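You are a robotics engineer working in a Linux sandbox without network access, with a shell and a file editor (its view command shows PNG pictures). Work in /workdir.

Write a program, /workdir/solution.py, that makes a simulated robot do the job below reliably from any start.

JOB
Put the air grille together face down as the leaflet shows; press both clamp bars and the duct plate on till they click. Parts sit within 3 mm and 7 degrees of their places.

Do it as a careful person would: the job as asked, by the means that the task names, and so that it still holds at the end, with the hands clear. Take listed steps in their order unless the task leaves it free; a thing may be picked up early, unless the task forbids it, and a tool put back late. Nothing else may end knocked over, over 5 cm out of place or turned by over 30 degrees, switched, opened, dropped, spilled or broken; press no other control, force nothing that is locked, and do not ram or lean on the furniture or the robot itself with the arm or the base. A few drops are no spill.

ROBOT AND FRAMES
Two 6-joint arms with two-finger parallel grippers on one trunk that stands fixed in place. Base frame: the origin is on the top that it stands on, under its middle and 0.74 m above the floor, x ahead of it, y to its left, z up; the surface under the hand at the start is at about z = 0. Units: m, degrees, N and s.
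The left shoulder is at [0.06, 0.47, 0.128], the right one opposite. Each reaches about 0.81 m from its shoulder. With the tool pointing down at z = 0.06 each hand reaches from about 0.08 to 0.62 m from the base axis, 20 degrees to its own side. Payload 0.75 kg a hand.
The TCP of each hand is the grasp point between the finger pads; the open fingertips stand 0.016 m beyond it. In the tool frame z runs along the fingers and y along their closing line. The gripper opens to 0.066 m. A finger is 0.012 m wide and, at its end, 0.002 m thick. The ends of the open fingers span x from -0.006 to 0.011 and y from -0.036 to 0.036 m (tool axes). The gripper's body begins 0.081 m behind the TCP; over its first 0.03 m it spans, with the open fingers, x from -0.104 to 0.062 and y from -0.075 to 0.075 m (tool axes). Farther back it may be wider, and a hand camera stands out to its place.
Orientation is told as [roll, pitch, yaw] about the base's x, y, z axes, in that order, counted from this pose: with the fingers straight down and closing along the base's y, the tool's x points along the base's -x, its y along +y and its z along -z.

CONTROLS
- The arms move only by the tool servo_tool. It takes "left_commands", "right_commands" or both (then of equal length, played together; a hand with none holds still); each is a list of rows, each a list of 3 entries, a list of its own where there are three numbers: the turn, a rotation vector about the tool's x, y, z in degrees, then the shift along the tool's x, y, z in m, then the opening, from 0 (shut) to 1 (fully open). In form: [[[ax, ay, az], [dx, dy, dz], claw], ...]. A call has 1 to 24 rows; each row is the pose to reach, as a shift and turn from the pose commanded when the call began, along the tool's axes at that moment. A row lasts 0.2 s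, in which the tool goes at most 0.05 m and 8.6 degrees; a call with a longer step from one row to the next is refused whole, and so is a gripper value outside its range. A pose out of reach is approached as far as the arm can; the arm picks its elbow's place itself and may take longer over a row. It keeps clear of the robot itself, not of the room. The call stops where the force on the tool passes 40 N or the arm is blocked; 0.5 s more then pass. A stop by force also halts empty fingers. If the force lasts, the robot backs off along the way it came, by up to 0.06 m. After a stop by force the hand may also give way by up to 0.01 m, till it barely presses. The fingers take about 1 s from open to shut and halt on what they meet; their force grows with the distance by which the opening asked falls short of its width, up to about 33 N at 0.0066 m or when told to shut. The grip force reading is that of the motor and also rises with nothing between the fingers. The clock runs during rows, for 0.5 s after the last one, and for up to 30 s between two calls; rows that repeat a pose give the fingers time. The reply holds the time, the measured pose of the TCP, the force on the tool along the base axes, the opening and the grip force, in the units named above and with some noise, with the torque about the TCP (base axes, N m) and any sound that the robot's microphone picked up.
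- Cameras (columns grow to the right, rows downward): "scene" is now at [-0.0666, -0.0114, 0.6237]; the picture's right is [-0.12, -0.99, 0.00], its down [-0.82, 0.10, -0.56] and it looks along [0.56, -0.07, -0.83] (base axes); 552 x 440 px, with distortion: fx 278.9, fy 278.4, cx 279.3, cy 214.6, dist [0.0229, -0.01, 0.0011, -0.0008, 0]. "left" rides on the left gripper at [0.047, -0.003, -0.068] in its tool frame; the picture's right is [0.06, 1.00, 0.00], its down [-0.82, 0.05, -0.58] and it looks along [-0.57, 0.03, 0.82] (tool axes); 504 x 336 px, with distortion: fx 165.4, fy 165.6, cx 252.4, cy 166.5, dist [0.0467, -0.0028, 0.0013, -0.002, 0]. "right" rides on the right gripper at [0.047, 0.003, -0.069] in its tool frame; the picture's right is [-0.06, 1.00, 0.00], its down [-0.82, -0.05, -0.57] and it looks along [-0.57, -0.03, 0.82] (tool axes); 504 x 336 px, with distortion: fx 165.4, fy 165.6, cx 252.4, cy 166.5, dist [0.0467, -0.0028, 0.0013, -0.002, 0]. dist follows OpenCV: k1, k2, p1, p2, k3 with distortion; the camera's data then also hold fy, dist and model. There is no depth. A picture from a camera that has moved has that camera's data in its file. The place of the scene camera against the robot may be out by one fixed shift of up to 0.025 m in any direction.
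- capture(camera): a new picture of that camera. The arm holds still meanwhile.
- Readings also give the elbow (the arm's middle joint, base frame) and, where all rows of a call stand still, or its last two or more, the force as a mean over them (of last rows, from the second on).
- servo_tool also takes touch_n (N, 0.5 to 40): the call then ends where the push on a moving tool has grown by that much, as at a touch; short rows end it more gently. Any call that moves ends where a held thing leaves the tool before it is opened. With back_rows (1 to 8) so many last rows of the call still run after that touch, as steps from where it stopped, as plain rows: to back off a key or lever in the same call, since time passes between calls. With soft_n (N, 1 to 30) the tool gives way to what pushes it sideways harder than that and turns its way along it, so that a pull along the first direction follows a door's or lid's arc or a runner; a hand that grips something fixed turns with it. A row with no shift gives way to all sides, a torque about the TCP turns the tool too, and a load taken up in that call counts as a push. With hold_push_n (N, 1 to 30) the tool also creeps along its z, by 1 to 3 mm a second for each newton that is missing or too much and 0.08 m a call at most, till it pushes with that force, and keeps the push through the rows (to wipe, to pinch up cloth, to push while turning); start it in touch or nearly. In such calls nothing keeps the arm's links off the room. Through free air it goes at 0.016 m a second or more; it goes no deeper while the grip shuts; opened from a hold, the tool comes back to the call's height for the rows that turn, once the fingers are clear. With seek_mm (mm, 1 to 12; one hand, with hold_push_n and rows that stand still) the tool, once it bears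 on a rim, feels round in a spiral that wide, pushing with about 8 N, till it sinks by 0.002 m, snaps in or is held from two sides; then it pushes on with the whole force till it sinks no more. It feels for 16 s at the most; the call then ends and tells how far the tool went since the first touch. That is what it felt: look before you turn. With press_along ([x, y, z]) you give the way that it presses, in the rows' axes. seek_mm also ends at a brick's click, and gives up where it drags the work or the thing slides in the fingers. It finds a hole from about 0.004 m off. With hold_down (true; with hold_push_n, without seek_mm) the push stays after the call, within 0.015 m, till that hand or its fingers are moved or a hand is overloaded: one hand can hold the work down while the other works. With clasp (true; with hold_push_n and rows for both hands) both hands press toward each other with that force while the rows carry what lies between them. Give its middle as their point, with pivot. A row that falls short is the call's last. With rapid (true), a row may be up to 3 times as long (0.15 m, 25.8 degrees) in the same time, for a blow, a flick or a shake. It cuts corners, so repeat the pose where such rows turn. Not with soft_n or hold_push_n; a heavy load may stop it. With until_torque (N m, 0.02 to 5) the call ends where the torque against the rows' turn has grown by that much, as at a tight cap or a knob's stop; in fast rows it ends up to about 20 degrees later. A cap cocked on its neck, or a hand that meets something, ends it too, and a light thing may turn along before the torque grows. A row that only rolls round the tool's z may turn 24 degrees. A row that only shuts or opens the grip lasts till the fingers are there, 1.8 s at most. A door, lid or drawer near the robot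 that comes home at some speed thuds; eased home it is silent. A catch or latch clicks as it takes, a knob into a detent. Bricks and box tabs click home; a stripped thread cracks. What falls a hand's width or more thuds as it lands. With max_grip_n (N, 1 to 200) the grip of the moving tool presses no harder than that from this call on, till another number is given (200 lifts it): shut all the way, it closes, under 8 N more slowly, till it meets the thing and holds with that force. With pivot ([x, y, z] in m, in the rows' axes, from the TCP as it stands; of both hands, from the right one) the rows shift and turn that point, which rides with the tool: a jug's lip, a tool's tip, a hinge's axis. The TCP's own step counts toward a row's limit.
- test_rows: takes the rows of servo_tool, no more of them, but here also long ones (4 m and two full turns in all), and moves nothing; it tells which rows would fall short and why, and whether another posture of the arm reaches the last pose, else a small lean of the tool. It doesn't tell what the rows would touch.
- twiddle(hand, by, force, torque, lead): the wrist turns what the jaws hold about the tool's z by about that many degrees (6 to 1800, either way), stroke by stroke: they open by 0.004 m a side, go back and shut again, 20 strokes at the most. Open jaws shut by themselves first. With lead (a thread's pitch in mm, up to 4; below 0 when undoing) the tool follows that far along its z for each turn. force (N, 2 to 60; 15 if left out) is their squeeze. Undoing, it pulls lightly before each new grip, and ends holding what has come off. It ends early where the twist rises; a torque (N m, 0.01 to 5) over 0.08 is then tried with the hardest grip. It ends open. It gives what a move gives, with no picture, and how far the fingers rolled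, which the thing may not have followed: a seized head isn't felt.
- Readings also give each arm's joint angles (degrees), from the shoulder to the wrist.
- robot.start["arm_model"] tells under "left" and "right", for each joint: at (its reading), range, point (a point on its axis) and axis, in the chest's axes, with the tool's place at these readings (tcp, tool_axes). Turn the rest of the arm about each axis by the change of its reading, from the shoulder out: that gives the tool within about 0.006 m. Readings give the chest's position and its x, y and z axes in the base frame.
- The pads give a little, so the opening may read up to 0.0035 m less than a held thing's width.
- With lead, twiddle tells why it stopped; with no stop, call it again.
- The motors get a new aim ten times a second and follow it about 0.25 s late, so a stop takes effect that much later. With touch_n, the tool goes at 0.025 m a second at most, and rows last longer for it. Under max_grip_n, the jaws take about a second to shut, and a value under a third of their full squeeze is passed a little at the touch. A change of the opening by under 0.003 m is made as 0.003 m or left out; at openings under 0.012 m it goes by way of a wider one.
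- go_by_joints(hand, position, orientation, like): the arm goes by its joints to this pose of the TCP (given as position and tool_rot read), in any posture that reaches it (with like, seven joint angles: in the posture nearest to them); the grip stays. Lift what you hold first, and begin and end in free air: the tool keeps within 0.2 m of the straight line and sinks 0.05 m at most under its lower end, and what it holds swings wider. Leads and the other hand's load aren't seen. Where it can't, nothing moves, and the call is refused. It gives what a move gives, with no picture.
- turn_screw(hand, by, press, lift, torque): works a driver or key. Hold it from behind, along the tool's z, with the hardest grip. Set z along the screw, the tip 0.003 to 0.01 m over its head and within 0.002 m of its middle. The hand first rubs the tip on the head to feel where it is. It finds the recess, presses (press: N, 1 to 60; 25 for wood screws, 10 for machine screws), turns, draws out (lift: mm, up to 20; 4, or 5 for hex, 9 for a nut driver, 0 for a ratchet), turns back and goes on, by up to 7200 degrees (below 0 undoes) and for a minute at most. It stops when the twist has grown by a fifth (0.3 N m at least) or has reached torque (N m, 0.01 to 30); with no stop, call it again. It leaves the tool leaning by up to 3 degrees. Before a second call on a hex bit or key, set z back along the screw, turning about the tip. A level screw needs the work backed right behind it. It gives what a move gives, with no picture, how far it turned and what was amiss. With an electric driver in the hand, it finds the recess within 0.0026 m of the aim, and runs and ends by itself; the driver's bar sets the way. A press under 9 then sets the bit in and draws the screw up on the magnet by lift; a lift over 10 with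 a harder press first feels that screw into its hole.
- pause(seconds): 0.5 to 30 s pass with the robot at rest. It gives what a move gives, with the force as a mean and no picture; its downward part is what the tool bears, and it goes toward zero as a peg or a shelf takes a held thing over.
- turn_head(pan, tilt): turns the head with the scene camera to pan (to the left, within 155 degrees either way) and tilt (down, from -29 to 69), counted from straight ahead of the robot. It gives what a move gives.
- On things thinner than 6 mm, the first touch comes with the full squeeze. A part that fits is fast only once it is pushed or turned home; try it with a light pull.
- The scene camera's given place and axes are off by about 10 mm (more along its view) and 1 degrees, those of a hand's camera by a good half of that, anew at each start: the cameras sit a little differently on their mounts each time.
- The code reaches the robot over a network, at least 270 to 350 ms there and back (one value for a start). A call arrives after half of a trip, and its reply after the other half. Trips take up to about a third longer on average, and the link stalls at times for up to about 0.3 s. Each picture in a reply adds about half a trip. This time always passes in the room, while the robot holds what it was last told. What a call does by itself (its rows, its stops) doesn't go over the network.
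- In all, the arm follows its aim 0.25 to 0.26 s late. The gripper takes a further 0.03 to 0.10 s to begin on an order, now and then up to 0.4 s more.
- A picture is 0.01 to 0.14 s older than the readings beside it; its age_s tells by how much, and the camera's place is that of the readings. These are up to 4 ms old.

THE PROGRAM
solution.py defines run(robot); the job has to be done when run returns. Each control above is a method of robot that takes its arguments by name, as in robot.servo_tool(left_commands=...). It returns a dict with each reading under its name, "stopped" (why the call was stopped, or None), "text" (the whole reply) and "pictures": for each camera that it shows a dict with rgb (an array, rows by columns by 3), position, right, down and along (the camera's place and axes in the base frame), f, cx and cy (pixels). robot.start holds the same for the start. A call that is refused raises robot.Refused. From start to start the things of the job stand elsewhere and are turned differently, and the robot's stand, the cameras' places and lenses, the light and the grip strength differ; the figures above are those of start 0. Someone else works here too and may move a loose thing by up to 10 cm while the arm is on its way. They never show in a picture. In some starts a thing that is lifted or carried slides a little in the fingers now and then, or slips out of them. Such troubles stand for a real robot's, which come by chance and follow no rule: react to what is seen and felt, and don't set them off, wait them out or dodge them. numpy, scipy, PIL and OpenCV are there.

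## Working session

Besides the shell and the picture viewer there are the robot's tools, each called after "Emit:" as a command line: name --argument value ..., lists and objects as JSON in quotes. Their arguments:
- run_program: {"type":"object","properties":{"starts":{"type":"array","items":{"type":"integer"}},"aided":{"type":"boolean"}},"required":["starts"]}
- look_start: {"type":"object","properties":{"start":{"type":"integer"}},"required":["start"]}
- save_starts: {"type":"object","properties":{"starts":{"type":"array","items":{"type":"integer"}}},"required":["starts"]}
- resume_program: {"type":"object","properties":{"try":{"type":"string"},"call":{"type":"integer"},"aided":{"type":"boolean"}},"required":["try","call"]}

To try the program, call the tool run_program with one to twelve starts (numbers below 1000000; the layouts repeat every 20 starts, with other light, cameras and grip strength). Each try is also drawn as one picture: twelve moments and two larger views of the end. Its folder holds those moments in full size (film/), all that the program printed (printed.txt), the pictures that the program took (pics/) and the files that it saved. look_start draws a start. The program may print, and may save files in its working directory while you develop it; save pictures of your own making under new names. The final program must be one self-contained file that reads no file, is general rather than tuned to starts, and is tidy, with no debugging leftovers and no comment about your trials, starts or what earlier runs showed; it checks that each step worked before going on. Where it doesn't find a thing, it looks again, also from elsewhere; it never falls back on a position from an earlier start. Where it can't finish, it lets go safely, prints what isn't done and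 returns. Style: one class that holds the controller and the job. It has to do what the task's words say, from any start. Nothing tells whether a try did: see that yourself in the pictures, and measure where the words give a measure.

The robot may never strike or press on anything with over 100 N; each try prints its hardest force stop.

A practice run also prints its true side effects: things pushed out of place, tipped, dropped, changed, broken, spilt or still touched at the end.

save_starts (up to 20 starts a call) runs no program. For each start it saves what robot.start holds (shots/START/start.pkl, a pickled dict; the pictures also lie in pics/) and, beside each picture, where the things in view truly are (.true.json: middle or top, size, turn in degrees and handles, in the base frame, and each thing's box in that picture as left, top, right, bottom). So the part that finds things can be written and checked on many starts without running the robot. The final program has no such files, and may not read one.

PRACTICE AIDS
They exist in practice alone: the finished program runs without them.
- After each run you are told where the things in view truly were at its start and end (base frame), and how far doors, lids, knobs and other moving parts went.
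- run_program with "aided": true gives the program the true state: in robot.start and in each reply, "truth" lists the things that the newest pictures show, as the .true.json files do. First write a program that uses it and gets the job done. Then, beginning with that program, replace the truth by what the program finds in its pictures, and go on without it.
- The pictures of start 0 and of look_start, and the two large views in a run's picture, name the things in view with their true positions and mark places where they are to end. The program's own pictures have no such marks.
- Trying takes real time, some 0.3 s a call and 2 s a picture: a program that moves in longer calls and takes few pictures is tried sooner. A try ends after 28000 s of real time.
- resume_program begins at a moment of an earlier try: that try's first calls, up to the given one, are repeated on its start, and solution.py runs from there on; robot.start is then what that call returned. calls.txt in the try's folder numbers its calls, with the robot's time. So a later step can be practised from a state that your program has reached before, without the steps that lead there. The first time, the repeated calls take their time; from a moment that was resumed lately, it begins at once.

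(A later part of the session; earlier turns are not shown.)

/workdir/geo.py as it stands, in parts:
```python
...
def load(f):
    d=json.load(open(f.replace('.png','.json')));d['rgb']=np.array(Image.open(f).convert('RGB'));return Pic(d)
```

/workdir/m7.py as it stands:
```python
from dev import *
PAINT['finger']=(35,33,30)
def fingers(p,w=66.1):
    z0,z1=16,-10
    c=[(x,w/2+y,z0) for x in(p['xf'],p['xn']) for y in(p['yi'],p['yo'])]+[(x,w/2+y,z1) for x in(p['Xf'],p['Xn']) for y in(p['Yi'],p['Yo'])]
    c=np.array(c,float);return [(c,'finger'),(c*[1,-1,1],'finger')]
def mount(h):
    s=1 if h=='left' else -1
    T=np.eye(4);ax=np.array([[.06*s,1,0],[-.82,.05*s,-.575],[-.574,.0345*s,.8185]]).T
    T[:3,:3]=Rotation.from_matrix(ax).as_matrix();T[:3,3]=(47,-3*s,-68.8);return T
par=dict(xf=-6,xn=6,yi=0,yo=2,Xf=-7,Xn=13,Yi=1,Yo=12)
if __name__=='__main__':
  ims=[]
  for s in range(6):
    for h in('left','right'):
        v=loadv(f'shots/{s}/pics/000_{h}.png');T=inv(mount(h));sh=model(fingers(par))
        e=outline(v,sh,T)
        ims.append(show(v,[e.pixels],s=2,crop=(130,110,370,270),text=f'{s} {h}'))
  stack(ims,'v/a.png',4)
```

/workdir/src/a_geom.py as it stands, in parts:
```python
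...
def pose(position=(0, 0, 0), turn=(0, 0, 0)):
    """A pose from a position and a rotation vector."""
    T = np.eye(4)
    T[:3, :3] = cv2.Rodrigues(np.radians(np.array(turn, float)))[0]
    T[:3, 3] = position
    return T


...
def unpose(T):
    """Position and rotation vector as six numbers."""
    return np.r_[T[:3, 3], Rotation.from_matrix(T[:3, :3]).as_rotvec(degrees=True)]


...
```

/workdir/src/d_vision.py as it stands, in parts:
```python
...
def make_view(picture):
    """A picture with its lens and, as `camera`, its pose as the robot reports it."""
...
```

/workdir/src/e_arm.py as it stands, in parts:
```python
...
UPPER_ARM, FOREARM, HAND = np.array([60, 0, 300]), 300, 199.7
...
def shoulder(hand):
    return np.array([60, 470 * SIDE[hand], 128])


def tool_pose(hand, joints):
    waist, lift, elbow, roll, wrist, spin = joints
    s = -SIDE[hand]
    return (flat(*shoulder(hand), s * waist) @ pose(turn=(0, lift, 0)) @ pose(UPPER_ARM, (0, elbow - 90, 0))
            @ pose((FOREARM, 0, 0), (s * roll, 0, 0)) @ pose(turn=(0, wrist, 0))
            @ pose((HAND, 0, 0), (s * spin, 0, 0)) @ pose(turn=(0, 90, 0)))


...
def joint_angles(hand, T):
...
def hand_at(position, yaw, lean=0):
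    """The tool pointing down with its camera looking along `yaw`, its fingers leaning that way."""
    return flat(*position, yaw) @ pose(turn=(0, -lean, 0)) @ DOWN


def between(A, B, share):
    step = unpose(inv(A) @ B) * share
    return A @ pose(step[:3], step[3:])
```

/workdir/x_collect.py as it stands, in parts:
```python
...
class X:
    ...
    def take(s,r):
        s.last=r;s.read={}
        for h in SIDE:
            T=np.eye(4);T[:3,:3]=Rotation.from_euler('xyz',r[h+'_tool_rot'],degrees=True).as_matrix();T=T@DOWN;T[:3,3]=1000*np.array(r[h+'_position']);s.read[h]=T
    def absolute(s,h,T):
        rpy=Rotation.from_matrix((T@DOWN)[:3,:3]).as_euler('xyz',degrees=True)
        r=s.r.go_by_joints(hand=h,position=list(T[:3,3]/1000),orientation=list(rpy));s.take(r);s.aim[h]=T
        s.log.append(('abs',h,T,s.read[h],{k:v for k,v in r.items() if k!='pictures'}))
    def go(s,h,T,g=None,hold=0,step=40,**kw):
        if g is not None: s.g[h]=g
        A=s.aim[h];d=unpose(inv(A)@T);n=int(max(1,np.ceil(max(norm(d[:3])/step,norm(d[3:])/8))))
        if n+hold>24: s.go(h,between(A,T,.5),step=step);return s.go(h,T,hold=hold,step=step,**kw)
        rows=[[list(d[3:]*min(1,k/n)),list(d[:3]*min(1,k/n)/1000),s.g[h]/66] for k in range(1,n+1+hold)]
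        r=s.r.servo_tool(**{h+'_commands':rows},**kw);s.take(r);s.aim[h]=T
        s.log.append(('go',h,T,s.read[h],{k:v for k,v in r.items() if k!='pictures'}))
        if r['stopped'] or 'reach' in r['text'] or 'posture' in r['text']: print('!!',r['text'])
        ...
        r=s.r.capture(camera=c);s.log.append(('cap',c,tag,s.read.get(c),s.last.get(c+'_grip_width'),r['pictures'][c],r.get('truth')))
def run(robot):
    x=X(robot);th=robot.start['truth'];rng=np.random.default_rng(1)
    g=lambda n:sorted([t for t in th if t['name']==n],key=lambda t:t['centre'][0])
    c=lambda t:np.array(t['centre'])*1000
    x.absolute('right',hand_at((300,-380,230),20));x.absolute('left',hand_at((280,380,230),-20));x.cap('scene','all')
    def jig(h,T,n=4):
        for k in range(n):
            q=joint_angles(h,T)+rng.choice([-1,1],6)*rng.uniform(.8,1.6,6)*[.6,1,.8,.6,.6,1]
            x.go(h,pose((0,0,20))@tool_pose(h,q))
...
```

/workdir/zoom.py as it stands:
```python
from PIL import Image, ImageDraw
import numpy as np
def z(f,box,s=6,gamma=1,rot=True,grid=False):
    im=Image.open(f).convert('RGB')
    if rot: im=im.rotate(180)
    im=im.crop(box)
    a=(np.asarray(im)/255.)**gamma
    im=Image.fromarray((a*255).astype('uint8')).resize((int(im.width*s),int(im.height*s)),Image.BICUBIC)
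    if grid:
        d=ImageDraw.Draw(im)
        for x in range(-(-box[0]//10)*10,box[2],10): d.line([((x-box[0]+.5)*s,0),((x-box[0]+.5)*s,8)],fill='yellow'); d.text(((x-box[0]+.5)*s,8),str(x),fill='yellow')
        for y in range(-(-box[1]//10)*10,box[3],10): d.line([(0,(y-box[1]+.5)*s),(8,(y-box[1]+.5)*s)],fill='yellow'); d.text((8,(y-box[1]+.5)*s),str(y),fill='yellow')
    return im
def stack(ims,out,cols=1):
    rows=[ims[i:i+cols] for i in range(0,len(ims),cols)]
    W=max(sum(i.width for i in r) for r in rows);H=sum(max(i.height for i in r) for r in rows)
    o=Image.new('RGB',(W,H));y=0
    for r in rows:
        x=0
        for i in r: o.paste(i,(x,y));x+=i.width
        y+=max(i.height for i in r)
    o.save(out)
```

Emit:
run_program --starts '[1,2,4,8,18]' --aided true

```text
start 1: the program ran to its end; ended at 85 s after 72 calls; force stops 0; side effects: none; picture: runs/008_start1/film.png
truly, at the start (base frame, m): grille frame middle [0.37, 0.02, 0.022], turned 2.0 degrees; grille slat middle [0.219, 0.288, 0.019], turned -95.0 degrees; grille slat middle [0.247, 0.285, 0.019], turned -95.0 degrees; grille slat middle [0.275, 0.283, 0.019], turned -95.0 degrees; grille slat middle [0.303, 0.28, 0.019], turned -95.0 degrees; grille slat middle [0.331, 0.278, 0.019], turned -95.0 degrees; grille slat middle [0.359, 0.276, 0.019], turned -95.0 degrees; grille slat middle [0.387, 0.273, 0.019], turned -95.0 degrees; filter cassette middle [0.25, -0.293, 0.021], turned -179.0 degrees; draught shutter middle [0.523, 0.301, 0.028], turned 2.0 degrees; clamp bar middle [0.42, 0.27, 0.014], turned -5.0 degrees; clamp bar middle [0.468, 0.136, 0.005], turned -95.0 degrees; duct plate middle [0.485, -0.225, 0.032], turned -90.0 degrees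; grille filter board middle [0.39, -0.225, 0.005], turned -90.0 degrees; grille slat board middle [0.374, 0.274, 0.009], turned -95.0 degrees; air grille leaflet middle [0.676, 0.02, 0.133], turned -90.0 degrees
truly, at the end (base frame, m): grille frame middle [0.37, 0.02, 0.022], turned 2.0 degrees; grille slat middle [0.219, 0.288, 0.019], turned -95.0 degrees; grille slat middle [0.247, 0.285, 0.019], turned -95.0 degrees; grille slat middle [0.275, 0.283, 0.019], turned -95.0 degrees; grille slat middle [0.303, 0.28, 0.019], turned -95.0 degrees; grille slat middle [0.331, 0.278, 0.019], turned -95.0 degrees; grille slat middle [0.359, 0.276, 0.019], turned -95.0 degrees; grille slat middle [0.387, 0.273, 0.019], turned -95.0 degrees; filter cassette middle [0.25, -0.293, 0.021], turned -179.0 degrees; draught shutter middle [0.523, 0.301, 0.028], turned 2.0 degrees; clamp bar middle [0.42, 0.27, 0.014], turned -5.0 degrees; clamp bar middle [0.468, 0.136, 0.005], turned -95.0 degrees; duct plate middle [0.485, -0.225, 0.032], turned -90.0 degrees; grille slat board middle [0.374, 0.274, 0.009], turned -95.0 degrees; grille filter board middle [0.39, -0.225, 0.005], turned -90.0 degrees

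start 2: the program ran to its end; ended at 91 s after 72 calls; force stops 0; side effects: none; picture: runs/008_start2/film.png
truly, at the start (base frame, m): grille frame middle [0.29, 0.009, 0.022], turned -78.0 degrees; grille slat middle [0.168, 0.27, 0.019], turned -86.0 degrees; grille slat middle [0.196, 0.272, 0.019], turned -86.0 degrees; grille slat middle [0.224, 0.274, 0.019], turned -86.0 degrees; grille slat middle [0.252, 0.276, 0.019], turned -86.0 degrees; grille slat middle [0.28, 0.277, 0.019], turned -86.0 degrees; grille slat middle [0.308, 0.279, 0.019], turned -86.0 degrees; grille slat middle [0.336, 0.281, 0.019], turned -86.0 degrees; filter cassette middle [0.247, -0.25, 0.021], turned -89.0 degrees; draught shutter middle [0.459, 0.289, 0.028], turned -86.0 degrees; clamp bar middle [0.37, 0.283, 0.014], turned 4.0 degrees; clamp bar middle [0.402, 0.285, 0.014], turned 4.0 degrees; duct plate middle [0.442, -0.247, 0.032], turned -89.0 degrees; grille slat board middle [0.323, 0.28, 0.009], turned -86.0 degrees; grille filter board middle [0.347, -0.249, 0.005], turned -89.0 degrees; air grille leaflet middle [0.628, 0.002, 0.133], turned -89.0 degrees
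truly, at the end (base frame, m): grille frame middle [0.29, 0.009, 0.022], turned -78.0 degrees; grille slat middle [0.168, 0.27, 0.019], turned -86.0 degrees; grille slat middle [0.196, 0.272, 0.019], turned -86.0 degrees; grille slat middle [0.224, 0.274, 0.019], turned -86.0 degrees; grille slat middle [0.252, 0.276, 0.019], turned -86.0 degrees; grille slat middle [0.28, 0.277, 0.019], turned -86.0 degrees; grille slat middle [0.308, 0.279, 0.019], turned -86.0 degrees; grille slat middle [0.336, 0.281, 0.019], turned -86.0 degrees; filter cassette middle [0.247, -0.25, 0.021], turned -89.0 degrees; draught shutter middle [0.459, 0.289, 0.028], turned -86.0 degrees; clamp bar middle [0.37, 0.283, 0.014], turned 4.0 degrees; clamp bar middle [0.402, 0.285, 0.014], turned 4.0 degrees; duct plate middle [0.442, -0.247, 0.032], turned -89.0 degrees; grille slat board middle [0.323, 0.28, 0.009], turned -86.0 degrees; grille filter board middle [0.347, -0.249, 0.005], turned -89.0 degrees

start 4: the program ran to its end; ended at 89 s after 72 calls; force stops 0; side effects: none; picture: runs/008_start4/film.png
truly, at the start (base frame, m): grille frame middle [0.292, -0.018, 0.022], turned -83.0 degrees; grille slat middle [0.166, 0.238, 0.019], turned -89.0 degrees; grille slat middle [0.194, 0.239, 0.019], turned -89.0 degrees; grille slat middle [0.222, 0.239, 0.019], turned -89.0 degrees; grille slat middle [0.25, 0.239, 0.019], turned -89.0 degrees; grille slat middle [0.278, 0.24, 0.019], turned -89.0 degrees; grille slat middle [0.306, 0.24, 0.019], turned -89.0 degrees; grille slat middle [0.334, 0.24, 0.019], turned -89.0 degrees; filter cassette middle [0.198, -0.26, 0.021], turned -23.0 degrees; draught shutter middle [0.481, 0.264, 0.028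], turned -170.0 degrees; clamp bar middle [0.368, 0.241, 0.014], turned 1.0 degrees; clamp bar middle [0.4, 0.241, 0.014], turned 1.0 degrees; duct plate middle [0.435, -0.275, 0.032], turned -90.0 degrees; grille filter board middle [0.34, -0.275, 0.005], turned -90.0 degrees; air grille leaflet middle [0.626, -0.03, 0.133], turned -90.0 degrees; grille slat board middle [0.321, 0.24, 0.009], turned -89.0 degrees
truly, at the end (base frame, m): grille frame middle [0.292, -0.018, 0.022], turned -83.0 degrees; grille slat middle [0.166, 0.238, 0.019], turned -89.0 degrees; grille slat middle [0.194, 0.239, 0.019], turned -89.0 degrees; grille slat middle [0.222, 0.239, 0.019], turned -89.0 degrees; grille slat middle [0.25, 0.239, 0.019], turned -89.0 degrees; grille slat middle [0.278, 0.24, 0.019], turned -89.0 degrees; grille slat middle [0.306, 0.24, 0.019], turned -89.0 degrees; grille slat middle [0.334, 0.24, 0.019], turned -89.0 degrees; filter cassette middle [0.198, -0.26, 0.021], turned -23.0 degrees; draught shutter middle [0.481, 0.264, 0.028], turned -170.0 degrees; clamp bar middle [0.368, 0.241, 0.014], turned 1.0 degrees; clamp bar middle [0.4, 0.241, 0.014], turned 1.0 degrees; duct plate middle [0.435, -0.275, 0.032], turned -90.0 degrees; grille filter board middle [0.34, -0.275, 0.005], turned -90.0 degrees; grille slat board middle [0.321, 0.24, 0.009], turned -89.0 degrees

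start 8: the program ran to its end; ended at 87 s after 72 calls; force stops 0; side effects: none; picture: runs/008_start8/film.png
truly, at the start (base frame, m): grille frame middle [0.288, -0.016, 0.022], turned 88.0 degrees; grille slat middle [0.167, 0.275, 0.019], turned -97.0 degrees; grille slat middle [0.195, 0.271, 0.019], turned -97.0 degrees; grille slat middle [0.223, 0.268, 0.019], turned -97.0 degrees; grille slat middle [0.251, 0.264, 0.019], turned -97.0 degrees; grille slat middle [0.279, 0.261, 0.019], turned -97.0 degrees; grille slat middle [0.306, 0.257, 0.019], turned -97.0 degrees; grille slat middle [0.334, 0.254, 0.019], turned -97.0 degrees; filter cassette middle [0.19, -0.254, 0.021], turned -75.0 degrees; draught shutter middle [0.504, 0.282, 0.028], turned 100.0 degrees; clamp bar middle [0.368, 0.249, 0.014], turned -7.0 degrees; clamp bar middle [0.427, 0.311, 0.014], turned -12.0 degrees; duct plate middle [0.435, -0.275, 0.032], turned -90.0 degrees; grille slat board middle [0.321, 0.255, 0.009], turned -97.0 degrees; grille filter board middle [0.34, -0.275, 0.005], turned -90.0 degrees; air grille leaflet middle [0.626, -0.03, 0.133], turned -90.0 degrees
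truly, at the end (base frame, m): grille frame middle [0.288, -0.016, 0.022], turned 88.0 degrees; grille slat middle [0.167, 0.275, 0.019], turned -97.0 degrees; grille slat middle [0.195, 0.271, 0.019], turned -97.0 degrees; grille slat middle [0.223, 0.268, 0.019], turned -97.0 degrees; grille slat middle [0.251, 0.264, 0.019], turned -97.0 degrees; grille slat middle [0.279, 0.261, 0.019], turned -97.0 degrees; grille slat middle [0.306, 0.257, 0.019], turned -97.0 degrees; grille slat middle [0.334, 0.254, 0.019], turned -97.0 degrees; filter cassette middle [0.19, -0.254, 0.021], turned -75.0 degrees; draught shutter middle [0.504, 0.282, 0.028], turned 100.0 degrees; clamp bar middle [0.368, 0.249, 0.014], turned -7.0 degrees; clamp bar middle [0.427, 0.311, 0.014], turned -12.0 degrees; duct plate middle [0.435, -0.275, 0.032], turned -90.0 degrees; grille filter board middle [0.34, -0.275, 0.005], turned -90.0 degrees; grille slat board middle [0.321, 0.255, 0.009], turned -97.0 degrees

start 18: the program ran to its end; ended at 90 s after 72 calls; force stops 0; side effects: none; picture: runs/008_start18/film.png
truly, at the start (base frame, m): grille frame middle [0.329, -0.045, 0.022], turned -98.0 degrees; grille slat middle [0.225, 0.22, 0.019], turned -90.0 degrees; grille slat middle [0.253, 0.22, 0.019], turned -90.0 degrees; grille slat middle [0.281, 0.22, 0.019], turned -90.0 degrees; grille slat middle [0.309, 0.22, 0.019], turned -90.0 degrees; grille slat middle [0.337, 0.22, 0.019], turned -90.0 degrees; grille slat middle [0.365, 0.22, 0.019], turned -90.0 degrees; grille slat middle [0.393, 0.22, 0.019], turned -90.0 degrees; filter cassette middle [0.292, -0.297, 0.021], turned -90.0 degrees; draught shutter middle [0.524, 0.186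, 0.028], turned -5.0 degrees; clamp bar middle [0.427, 0.22, 0.014], turned 0.0 degrees; clamp bar middle [0.459, 0.22, 0.014], turned 0.0 degrees; duct plate middle [0.487, -0.297, 0.032], turned -90.0 degrees; grille slat board middle [0.38, 0.22, 0.009], turned -90.0 degrees; grille filter board middle [0.392, -0.297, 0.005], turned -90.0 degrees; air grille leaflet middle [0.677, -0.051, 0.133], turned -90.0 degrees
truly, at the end (base frame, m): grille frame middle [0.329, -0.045, 0.022], turned -98.0 degrees; grille slat middle [0.225, 0.22, 0.019], turned -90.0 degrees; grille slat middle [0.253, 0.22, 0.019], turned -90.0 degrees; grille slat middle [0.281, 0.22, 0.019], turned -90.0 degrees; grille slat middle [0.309, 0.22, 0.019], turned -90.0 degrees; grille slat middle [0.337, 0.22, 0.019], turned -90.0 degrees; grille slat middle [0.365, 0.22, 0.019], turned -90.0 degrees; grille slat middle [0.393, 0.22, 0.019], turned -90.0 degrees; filter cassette middle [0.292, -0.297, 0.021], turned -90.0 degrees; draught shutter middle [0.524, 0.186, 0.028], turned -5.0 degrees; clamp bar middle [0.427, 0.22, 0.014], turned 0.0 degrees; clamp bar middle [0.459, 0.22, 0.014], turned 0.0 degrees; duct plate middle [0.487, -0.297, 0.032], turned -90.0 degrees; grille filter board middle [0.392, -0.297, 0.005], turned -90.0 degrees; grille slat board middle [0.38, 0.22, 0.009], turned -90.0 degrees
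```

```bash
ls /workdir/runs
```

```text
002_start17
003_start0
004_start0
005_start0
006_start0
007_start0
008_start1
008_start18
008_start2
008_start4
008_start8
```

```bash
cd /workdir && cat > j1.py <<'E'
from dev import *
import matplotlib;matplotlib.use('Agg');import matplotlib.pyplot as plt
fig,ax=plt.subplots(5,6,figsize=(19,13))
for i,s in enumerate((1,2,4,8,18)):
    L=pickle.load(open(f'runs/008_start{s}/log.pkl','rb'));prev={}
    for e in L:
        if e[0] in('go','abs'):
            _,h,T,Rd,r=e;qc=joint_angles(h,T);q=joint_angles(h,Rd)
            if h in prev:
                d=q-prev[h];w=(Rd[:3,3]-HAND*Rd[:3,2]-shoulder(h));x=norm(w[:2]);el=306*np.sin(np.radians(q[1]+11.3))
                for j in range(6):
                    if abs(d[j])>.15: ax[i,j].plot([x,x,x-el,x,x,x][j],qc[j]-q[j],('o' if h=='left' else 'x'),color='r' if d[j]>0 else 'b',ms=3+2*(abs(d[j])>5))
            prev[h]=q
for a in ax.ravel(): a.grid()
plt.tight_layout();plt.savefig('v/a.png',dpi=95)
print(r['text'])
E
python3 j1.py
```

```text
Traceback (most recent call last):
  File "/workdir/j1.py", line 2, in <module>
    import matplotlib;matplotlib.use('Agg');import matplotlib.pyplot as plt
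    ^^^^^^^^^^^^^^^^^
ModuleNotFoundError: No module named 'matplotlib'
```

View /workdir/v/a.png

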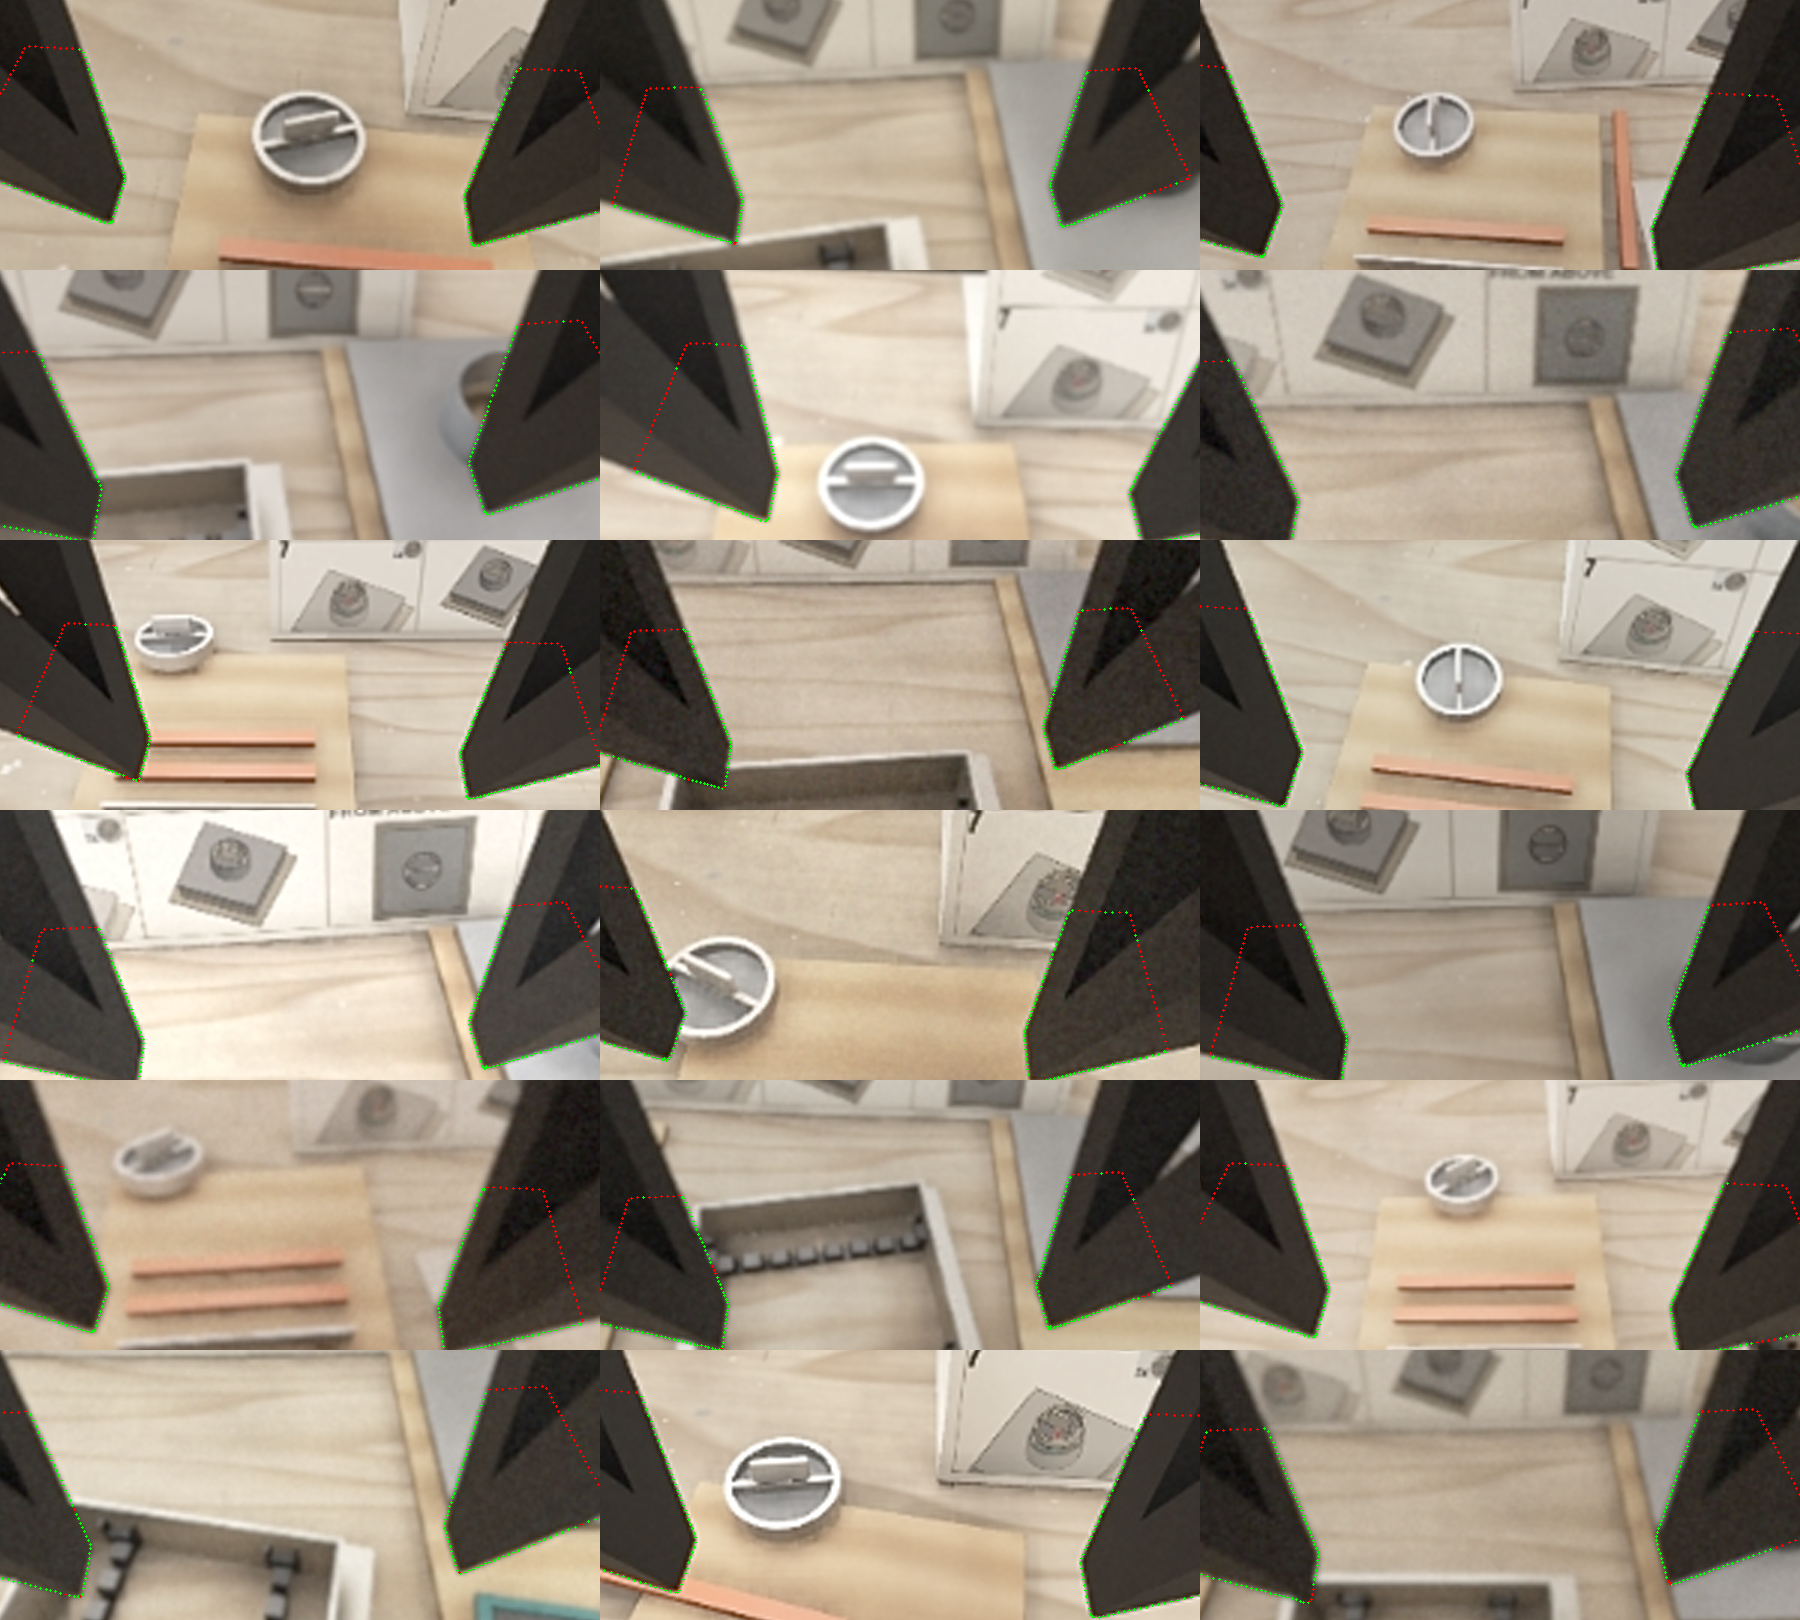

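```bash
cd /workdir && cat >> dev.py <<'E'
def plot(series,title='',w=310,h=230,yr=None):
    im=Image.new('RGB',(w,h),'white');d=ImageDraw.Draw(im);P=np.array([(x,y) for x,y,*_ in series],float)
    lo,hi=P.min(0)-1e-6,P.max(0)+1e-6
    if yr: lo[1],hi[1]=yr
    f=lambda x,y:(32+(x-lo[0])/(hi[0]-lo[0])*(w-40),h-16-(y-lo[1])/(hi[1]-lo[1])*(h-30))
    for k in np.linspace(0,1,5):
        y=lo[1]+k*(hi[1]-lo[1]);d.line([f(lo[0],y),f(hi[0],y)],fill=(220,220,220));d.text((0,f(0,y)[1]-5),'%.2f'%y,fill='black')
        x=lo[0]+k*(hi[0]-lo[0]);d.text((f(x,0)[0]-12,h-12),'%.0f'%x,fill='black')
    for x,y,c,*r in series:
        u,v=f(x,y);d.ellipse([u-2,v-2,u+2,v+2],fill=c if not r or r[0] else None,outline=c)
    d.text((60,0),title,fill='black');return im
E
cat > j1.py <<'E'
from dev import *
ims=[]
for i,s in enumerate((1,2,4,8)):
    L=pickle.load(open(f'runs/008_start{s}/log.pkl','rb'));prev={};S=[[] for j in range(6)]
    for e in L:
        if e[0] in('go','abs'):
            _,h,T,Rd,r=e;qc=joint_angles(h,T);q=joint_angles(h,Rd)
            if h in prev:
                d=q-prev[h];w=(Rd[:3,3]-HAND*Rd[:3,2]-shoulder(h));x=norm(w[:2]);el=306*np.sin(np.radians(q[1]+11.3))
                for j in range(6):
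                    if abs(d[j])>.15: S[j].append((x,qc[j]-q[j],'red' if d[j]>0 else 'blue',h=='left'))
            prev[h]=q
    ims+=[plot(S[j],f'{s} j{j}',yr=(-2.4,.8) if j in(1,2) else(-.8,.8)) for j in range(6)]
stack(ims,'v/a.png',6)
print(r['text'])
E
python3 j1.py
```

```text
time: 86.6
left_position: [0.2749, 0.3801, 0.2253]
left_tool_rot: [0.2, 1.0, -19.7]
left_wrist_force: [-1.2, -0.3, -0.2]
left_torque: [0.0, -0.02, 0.05]
left_grip_width: 0.0661
left_finger_force: 0.0
left_joint angles: [22.8, -23.2, 0.0, 113.6, -0.1, 90.6, 3.0]
left_elbow: [0.0009, 0.495, 0.4269]
right_position: [0.3022, -0.3766, 0.2244]
right_tool_rot: [0.0, 1.0, 19.8]
right_wrist_force: [3.0, 2.1, 1.3]
right_torque: [0.06, -0.03, -0.08]
right_grip_width: 0.0661
right_finger_force: 0.2
right_joint angles: [21.1, -18.1, 0.0, 109.6, 0.0, 89.6, 1.2]
right_elbow: [0.0261, -0.4831, 0.4321]
right joints allow a turn about the tool's z of: [170.0, -170.0]
chest position: [-0.0, -0.0001, 0.128]
chest axes: [[1.0, 0.0, 0.0], [0.0, 1.0, 0.0], [0.0, 0.0, 1.0]]
head pan, tilt: [6.5, 61.6]
```

View /workdir/v/a.png

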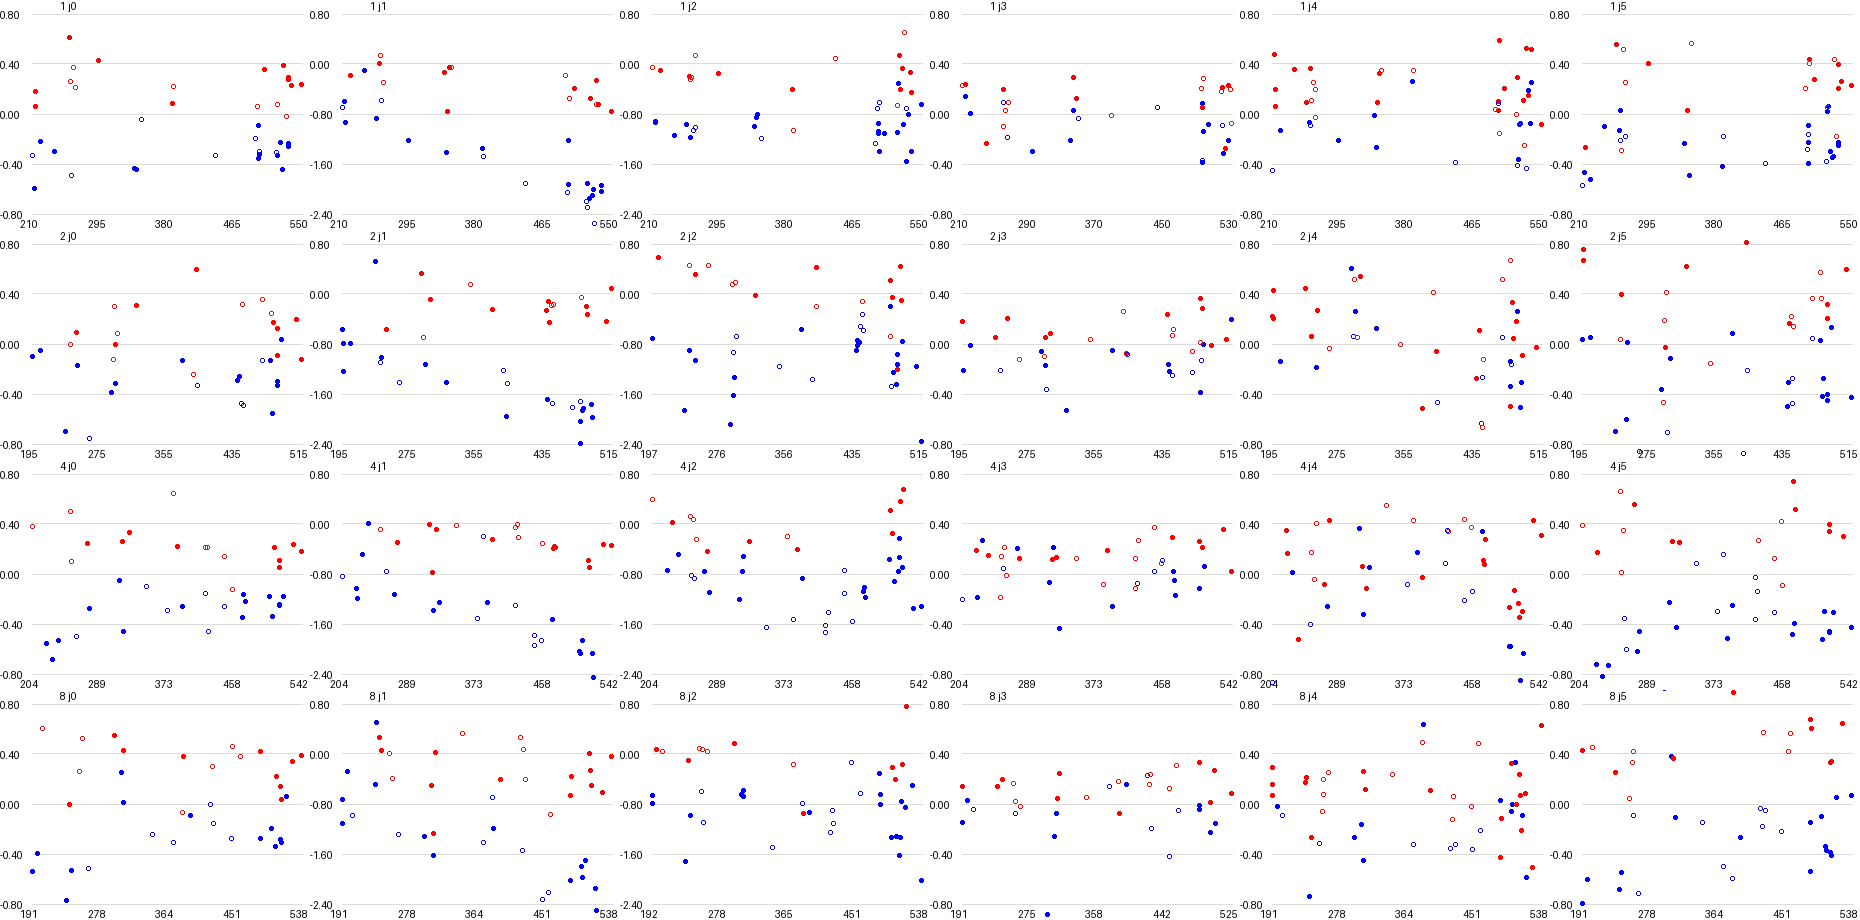

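```bash
cd /workdir && cat > j2.py <<'E'
from dev import *
from m7 import mount
for s in (1,8):
    L=pickle.load(open(f'runs/008_start{s}/log.pkl','rb'));o=[]
    for e in L:
        if e[0]=='cap' and e[1]=='left':
            v=make_view(e[5]);T=e[3];Tc=v.camera@inv(mount('left'));d=np.r_[Tc[:3,3]-T[:3,3],unpose(inv(T)@Tc)[3:]];o.append(d)
    o=np.array(o);print(s,'creep sd',o.std(0),'mean',o.mean(0))
L=pickle.load(open(f'runs/008_start1/log.pkl','rb'))
for e in L[:22]:
    if e[0]in('go','abs') and e[1]=='left':
        _,h,T,Rd,r=e;print(r['time'],joint_angles(h,T),joint_angles(h,T)-joint_angles(h,Rd),np.delete(r['left_joint angles'],2)-joint_angles(h,Rd))
E
python3 j2.py; ls runs/006_start0; head -c 5000 runs/006_start0/printed.txt
```

```text
1 creep sd [0.44 0.25 0.47 0.04 0.04 0.06] mean [ 0.51 -0.17 -0.12 -0.01 -0.05  0.06]
8 creep sd [0.25 0.22 0.34 0.07 0.06 0.06] mean [ 0.37  0.26 -0.22  0.04 -0.04 -0.01]
3.8 [ 22.25 -23.06 112.64  -0.    90.41   2.25] [-0.22 -0.81 -0.02 -0.14 -0.16 -0.32] [ 0.03  0.04 -0.07 -0.04  0.03 -0.07]
6.8 [ 51.79 -17.13 123.32  -0.    73.81 -38.21] [ 0.61  0.01 -0.2  -0.18 -0.06 -0.14] [ 0.02  0.04 -0.13 -0.08  0.03  0.07]
8.2 [ 50.86 -17.2  121.26   0.86  77.22 -39.38] [-0.38 -0.12 -1.17  0.19  0.36  0.03] [-0.03  0.08 -0.14  0.03  0.05  0.01]
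9.2 [ 51.15 -19.5  121.04   0.69  78.41 -37.03] [-0.1  -0.87 -0.97 -0.05  0.09  0.56] [ 0.04  0.14 -0.1  -0.04  0.08 -0.01]
11.2 [ 43.71 -18.48 139.11  -0.    59.37 -46.29] [-0.22 -0.18 -0.11  0.01 -0.13 -0.52] [ 0.07  0.09 -0.02 -0.09  0.    0.07]
12.6 [ 44.33 -21.92 137.86  -0.9   63.31 -45.14] [ 0.18 -0.94 -0.93  0.14  0.2  -0.27] [ 0.05  0.08 -0.09  0.04  0.09 -0.12]
13.6 [ 44.44 -21.62 137.64  -0.81  63.35 -44.83] [ 0.06 -0.56 -0.91  0.22  0.06 -0.08] [ 0.02  0.06 -0.05 -0.07  0.01  0.05]
14.6 [ 43.2  -22.02 137.76   0.73  64.74 -47.69] [-0.59 -0.6  -0.76  0.24  0.47 -0.47] [ 0.11  0.02 -0.12 -0.1   0.04  0.12]
16.1 [ 28.74   3.35 115.17  -0.    61.47 -61.26] [-0.44 -0.14 -1.01 -0.21 -0.01 -0.24] [ 0.02  0.1  -0.08 -0.11  0.02  0.02]
17.6 [ 29.3    2.93 114.33   0.83  65.84 -59.75] [ 0.1  -0.76 -0.81  0.29  0.09  0.03] [ 0.01  0.01 -0.04 -0.04 -0.05 -0.02]
18.5 [ 27.85   0.29 111.99  -0.59  64.8  -59.98] [-0.44 -1.42 -0.86  0.03 -0.27 -0.24] [ 0.    0.09 -0.15  0.02  0.13 -0.05]
19.5 [ 28.16   2.94 111.98   0.91  65.79 -62.37] [-0.09 -0.06 -0.88  0.13  0.32 -0.49] [ 0.05  0.1  -0.15  0.01  0.03 -0.02]
23.1 [41.23 32.3  71.16 -0.   76.54 36.23] [ 0.35 -0.39 -1.12 -0.08  0.2   0.28] [ 0.02  0.12 -0.18  0.02  0.06 -0.05]
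25.4 [20.05 28.77 70.71 -0.   80.52 22.05] [-0.09 -1.22 -1.08  0.08  0.1  -0.09] [-0.05  0.11 -0.19  0.08  0.08 -0.05]
26.8 [19.56 29.32 69.37 -0.87 84.78 23.33] [-0.33 -0.69 -1.39 -0.14  0.59  0.44] [ 0.01  0.08 -0.06  0.03  0.11  0.01]
calls.txt
film
film.png
log.pkl
pics
printed.txt
solution.py
 t=2.5 right cmd [ 0.3  -0.4   0.25] [0. 0. 0.] got [0.3005, -0.3981, 0.2497] [0.6, -0.1, -0.1] F [3.5, 2.7, 2.2] g 0.0661 0.0 stop=None pics=[]
 t=3.9 left cmd [0.3 0.3 0.2] [0. 0. 0.] got [0.3003, 0.3034, 0.1991] [0.3, 0.1, -0.1] F [3.7, -2.7, 2.9] g 0.0661 0.0 stop=None pics=[]
 t=4.9 left cmd [0.3 0.3 0.2] [0. 0. 0.] got [0.2995, 0.3039, 0.1987] [0.3, 0.1, 0.0] F [4.7, -2.4, 2.7] g 0.0661 0.1 stop=None pics=[]
 t=5.9 left cmd [0.3 0.3 0.2] [0. 0. 0.] got [0.2994, 0.3039, 0.1986] [0.3, 0.1, 0.0] F [4.1, -2.7, 1.2] g 0.0661 0.1 stop=None pics=[]
 t=6.9 left cmd [0.3 0.3 0.2] [0. 0. 0.] got [0.2993, 0.3039, 0.1986] [0.3, 0.1, 0.0] F [4.2, -1.9, 0.8] g 0.0661 0.1 stop=None pics=[]
 t=7.9 left cmd [0.3 0.3 0.2] [0. 0. 0.] got [0.2992, 0.304, 0.1985] [0.4, 0.1, 0.0] F [4.1, -2.8, 2.1] g 0.0661 0.1 stop=None pics=[]
 t=9.8 left cmd [0.28 0.02 0.12] [  0.   0. -90.] got [0.2779, 0.0244, 0.1107] [-0.5, 1.2, -89.5] F [-3.6, 7.1, -1.5] g 0.0661 0.1 stop=None pics=[]
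time: 9.8
left_position: [0.2779, 0.0244, 0.1107]
left_tool_rot: [-0.5, 1.2, -89.5]
left_wrist_force: [-3.6, 7.1, -1.5]
left_torque: [0.04, 0.03, 0.11]
left_grip_width: 0.0661
left_finger_force: 0.1
left_joint angles: [63.9, 30.6, 0.0, 68.0, -0.1, 82.7, -25.6]
left_elbow: [0.15, 0.2871, 0.3559]
right_position: [0.2994, -0.3991, 0.2492]
right_tool_rot: [0.7, 0.0, 0.1]
right_wrist_force: [4.1, 1.7, 1.3]
right_torque: [-0.02, -0.03, -0.07]
right_grip_width: 0.0661
right_finger_force: 0.0
right_joint angles: [16.0, -20.6, 0.0, 107.0, 0.7, 93.6, 15.9]
right_elbow: [0.0118, -0.4842, 0.43]
chest position: [0.0, 0.0, 0.1279]
chest axes: [[1.0, 0.0, 0.0], [0.0, 1.0, 0.0], [0.0, 0.0, 1.0]]
head pan, tilt: [-7.0, 55.6]
pause t=11.1 left cmd [0.28 0.02 0.12] [  0.   0. -90.] got [0.2785, 0.0233, 0.111] [-0.5, 1.1, -89.6] F [-4.5, 7.9, -0.9] g 0.0661 0.0 stop=None pics=[]
pause t=12.4 left cmd [0.28 0.02 0.12] [  0.   0. -90.] got [0.2785, 0.0231, 0.1111] [-0.5, 1.1, -89.6] F [-4.0, 6.6, -0.6] g 0.0661 0.0 stop=None pics=[]
pause t=14.2 left cmd [0.28 0.02 0.12] [  0.   0. -90.] got [0.2786, 0.023, 0.1111] [-0.5, 1.1, -89.7] F [-2.9, 5.2, -1.3] g 0.0661 0.0 stop=None pics=[]
pause t=17.0 left cmd [0.28 0.02 0.12] [  0.   0. -90.] got [0.2787, 0.0229, 0.1111] [-0.5, 1.1, -89.7] F [-2.1, 4.3, -0.9] g 0.0661 0.1 stop=None pics=[]
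pause t=21.8 left cmd [0.28 0.02 0.12] [  0.   0. -90.] got [0.2789, 0.0226, 0.111] [-0.5, 1.1, -89.7] F [-2.4, 3.0, -0.3] g 0.0661 0.2 stop=None pics=[]
pause t=30.6 left cmd [0.28 0.02 0.12] [  0.   0. -90.] got [0.2791, 0.0224, 0.1108] [-0.5, 1.1, -89.8] F [-1.1, 2.1, 0.2] g 0.0661 0.0 stop=None pics=[]
time: 30.6
left_position: [0.2791, 0.0224, 0.1108]
left_tool_rot: [-0.5, 1.1, -89.8]
left_wrist_force: [-1.1, 2.1, 0.2]
left_mean force: [-1.49, 2.48, -0.16]
left_torque: [-0.02, 0.0, 0.04]
left_grip_width: 0.0661
left_finger_force: 0.0
left_joint angles: [64.0, 31.0, 0.0, 67.4, -0.1, 82.8, -25.8]
left_elbow: [0.1501, 0.2848, 0.354]
right_position: [0.2986, -0.3995, 0.2488]
right_tool_rot: [0.7, 0.1, 0.0]
right_wrist_force: [1.3, 0.5, 0.7]
right_mean force: [1.59, 0.83, 0.49]
right_torque: [0.0, -0.01, -0.03]
right_grip_width: 0.0661
right_finger_force: 0.2
right_joint angles: [15.9, -20.8, 0.0, 107.2, 0.7, 93.6, 15.8]
right_elbow: [0.011, -0.4838, 0.43]
chest position: [0.0, 0.0, 0.1279]
chest axes: [[1.0, 0.0, 0.0], [0.0, 1.0, 0.0], [0.0, 0.0, 1.0]]
head pan, tilt: [-7.0, 55.6]
 t=31.6 left cmd [0.28 0.02 0.12] [  0.   0. -90.] got [0.2791, 0.0224, 0.1107] [-0.5, 1.1, -89.8] F [-0.8, 1.8, 0.5] g 0.0661 0.0 stop=None pics=[]
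 t=32.6 left cmd [0.28 0.02 0.12] [  0.   0. -90.] got [0.2791, 0.0224, 0.1107] [-0.5, 1.1, -89.8] F [-1.3, 1.7, -0.5] g 0.0661 0.1 stop=None pics=[]
 t=33.6 left cmd [0.28 0.02 0.12] [  0.   0. -90.] got [0.2791, 0.0223, 0.1107] [-0.5, 1.1, -89.8] F [-1.2, 2.1, 0.0] g 0.0661 0.0 stop=None pics=[]
 t=34.6 left cmd [0.282 0.02  0.12 ] [  0.   0. -90.] got [0.2791, 0.0223, 0.1107] [-0.5, 1.1, -89.9] F [-2.3, 4.4, -0.8] g 0.0661 0.0 stop=None pics=[]
 t=35.7 left cmd [0.284 0.02  0.12 ] [  0.   0. -90.] got [0.2796, 0.0228, 0.1115] [-0.5, 1.2, -90.0] F [-4.8, 8.3, -1.6] g 0.0661 0.0 stop=None pics=[]
 t=36.7 left cmd [0.286 0.02  0.12 ] [  0.   0. -90.] got [0.2815, 0.0224, 0.1111] [-0.5, 1.2, -90.0] F [-4.3, 8.0, -1.1] g 0.0661 0.0 stop=None pics=[]
 t=37.7 left cmd [0.288 0.02  0.12 ] [  0.   0. -90.] got [0.2832, 0.0218, 0.1108] [-0.5, 1.2, -90.0] F [-4.5, 6.5, -1.0] g 0.0661 0.1 stop=None pics=[]
 t=38.7 left cmd [0.29 0.02 0.12] [  0.   0. -90.] got [0.2856, 0.0216, 0.1104] [-0.5, 1.2, -90.0] F [-4.0, 8.6, -1.4] g 0.0661 0.1 stop=None pics=[]
 t=39.7 left cmd [0.292 0.02  0.12 ] [  0.   0. -90.] got [0.2874, 0.0224, 0.1103] [-0.5, 1.2, -90.0] F [-4.3, 6.3, -1.1] g 0.0661 0.0 stop=None pics=[]
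 t=40.7 left cmd [0.294 0.02  0.12 ] [  0.   0. -90.] got [0.2898, 0.022, 0.1099] [-0.5, 1.2, -90.0] F [-4.9, 9.1, -1.4] g 0.0661 0.0 stop=None pics=[]
 t=41.7 left cmd [0.296 0.02  0.12 ] [  0.   0. -90.] got [0.2912, 0.0224, 0
```

```bash
cd /workdir && python3 - <<'E'
s=open('x_collect.py').read()
s=s[:s.index('def run(robot)')]+'''
def play(h,T):
    x=norm((T[:3,3]-HAND*T[:3,2]-shoulder(h))[:2])
    return np.array([0,-.35-(x-200)*.0026,-.55,0,0,0]),np.array([.27,.3+(x-200)*.0015,.5,.12,.17,.33])
def fine(x,h,G,hold=3,step=10,tag=''):
    A=x.read[h];d=unpose(inv(A)@G);n=int(max(1,np.ceil(max(norm(d[:3])/step,norm(d[3:])/6))))
    Q=np.array([joint_angles(h,between(A,G,k/n)) for k in range(n+1)]);sag,band=play(h,G)
    C=[Q[k]+sag+band*np.sign(Q[k]-Q[k-1]) for k in range(1,n+1)];C+=[C[-1]]*hold+[Q[-1]+sag]
    rows=[]
    for q in C:
        e=unpose(inv(x.aim[h])@tool_pose(h,q));rows.append([list(e[3:]),list(e[:3]/1000),1.0])
    r=x.r.servo_tool(**{h+'_commands':rows});x.take(r);x.aim[h]=tool_pose(h,C[-1]);B=x.read[h]
    r2=x.r.pause(seconds=1.5);x.take(r2)
    x.log.append(('fine',h,tag,A,G,B,x.read[h],hold,step,r[h+'_wrist_force']))
def run(robot):
    x=X(robot);rng=np.random.default_rng(1)
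    x.absolute('right',hand_at((300,-380,230),20));x.absolute('left',hand_at((280,380,230),-20))
    for base in(hand_at((290,30,130),-90),hand_at((250,300,110),-90)):
        x.go('left',base,hold=3)
        for hold in(3,1):
          for k in range(28):
            m=[.5,1,2,4][k%4];A=x.read['left']
            if k%7==6: G=pose((0,0,-25 if A[2,3]>base[2,3] else 25))@A
            else: G=A@pose(rng.normal(0,m,3)*.6,rng.normal(0,m*.15,3))
            fine(x,'left',G,hold)
    pickle.dump(x.log,open('log.pkl','wb'))
'''
open('x_fine.py','w').write(s)
E
cat src/a_geom.py src/e_arm.py x_fine.py > solution.py
cat > j3.py <<'E'
from dev import *
ims=[]
for s in sys.argv[2:]:
    L=[e for e in pickle.load(open(f'runs/{sys.argv[1]}_start{s}/log.pkl','rb')) if e[0]=='fine']
    for part in(L[:56],L[56:]):
        S=[[] for j in range(6)];E=[]
        for _,h,tag,A,G,B,B2,hold,step,F in part:
            qa,qg,qb,qc=[joint_angles(h,T) for T in(A,G,B,B2)]
            for j in range(6): S[j].append((np.clip(qg[j]-qa[j],-1,1)*100,qc[j]-qg[j],'red' if hold==3 else 'blue'))
            E.append(np.r_[B2[:3,3]-G[:3,3],B2[:3,3]-B[:3,3]])
        E=np.array(E);print(s,'rms hold3',np.sqrt((E[:28]**2).mean(0)),'hold1',np.sqrt((E[28:]**2).mean(0)))
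        ims+=[plot(S[j],f'{s} j{j}',yr=(-.6,.6)) for j in range(6)]
stack(ims,'v/a.png',6)
E
```

```text
(no output)
```

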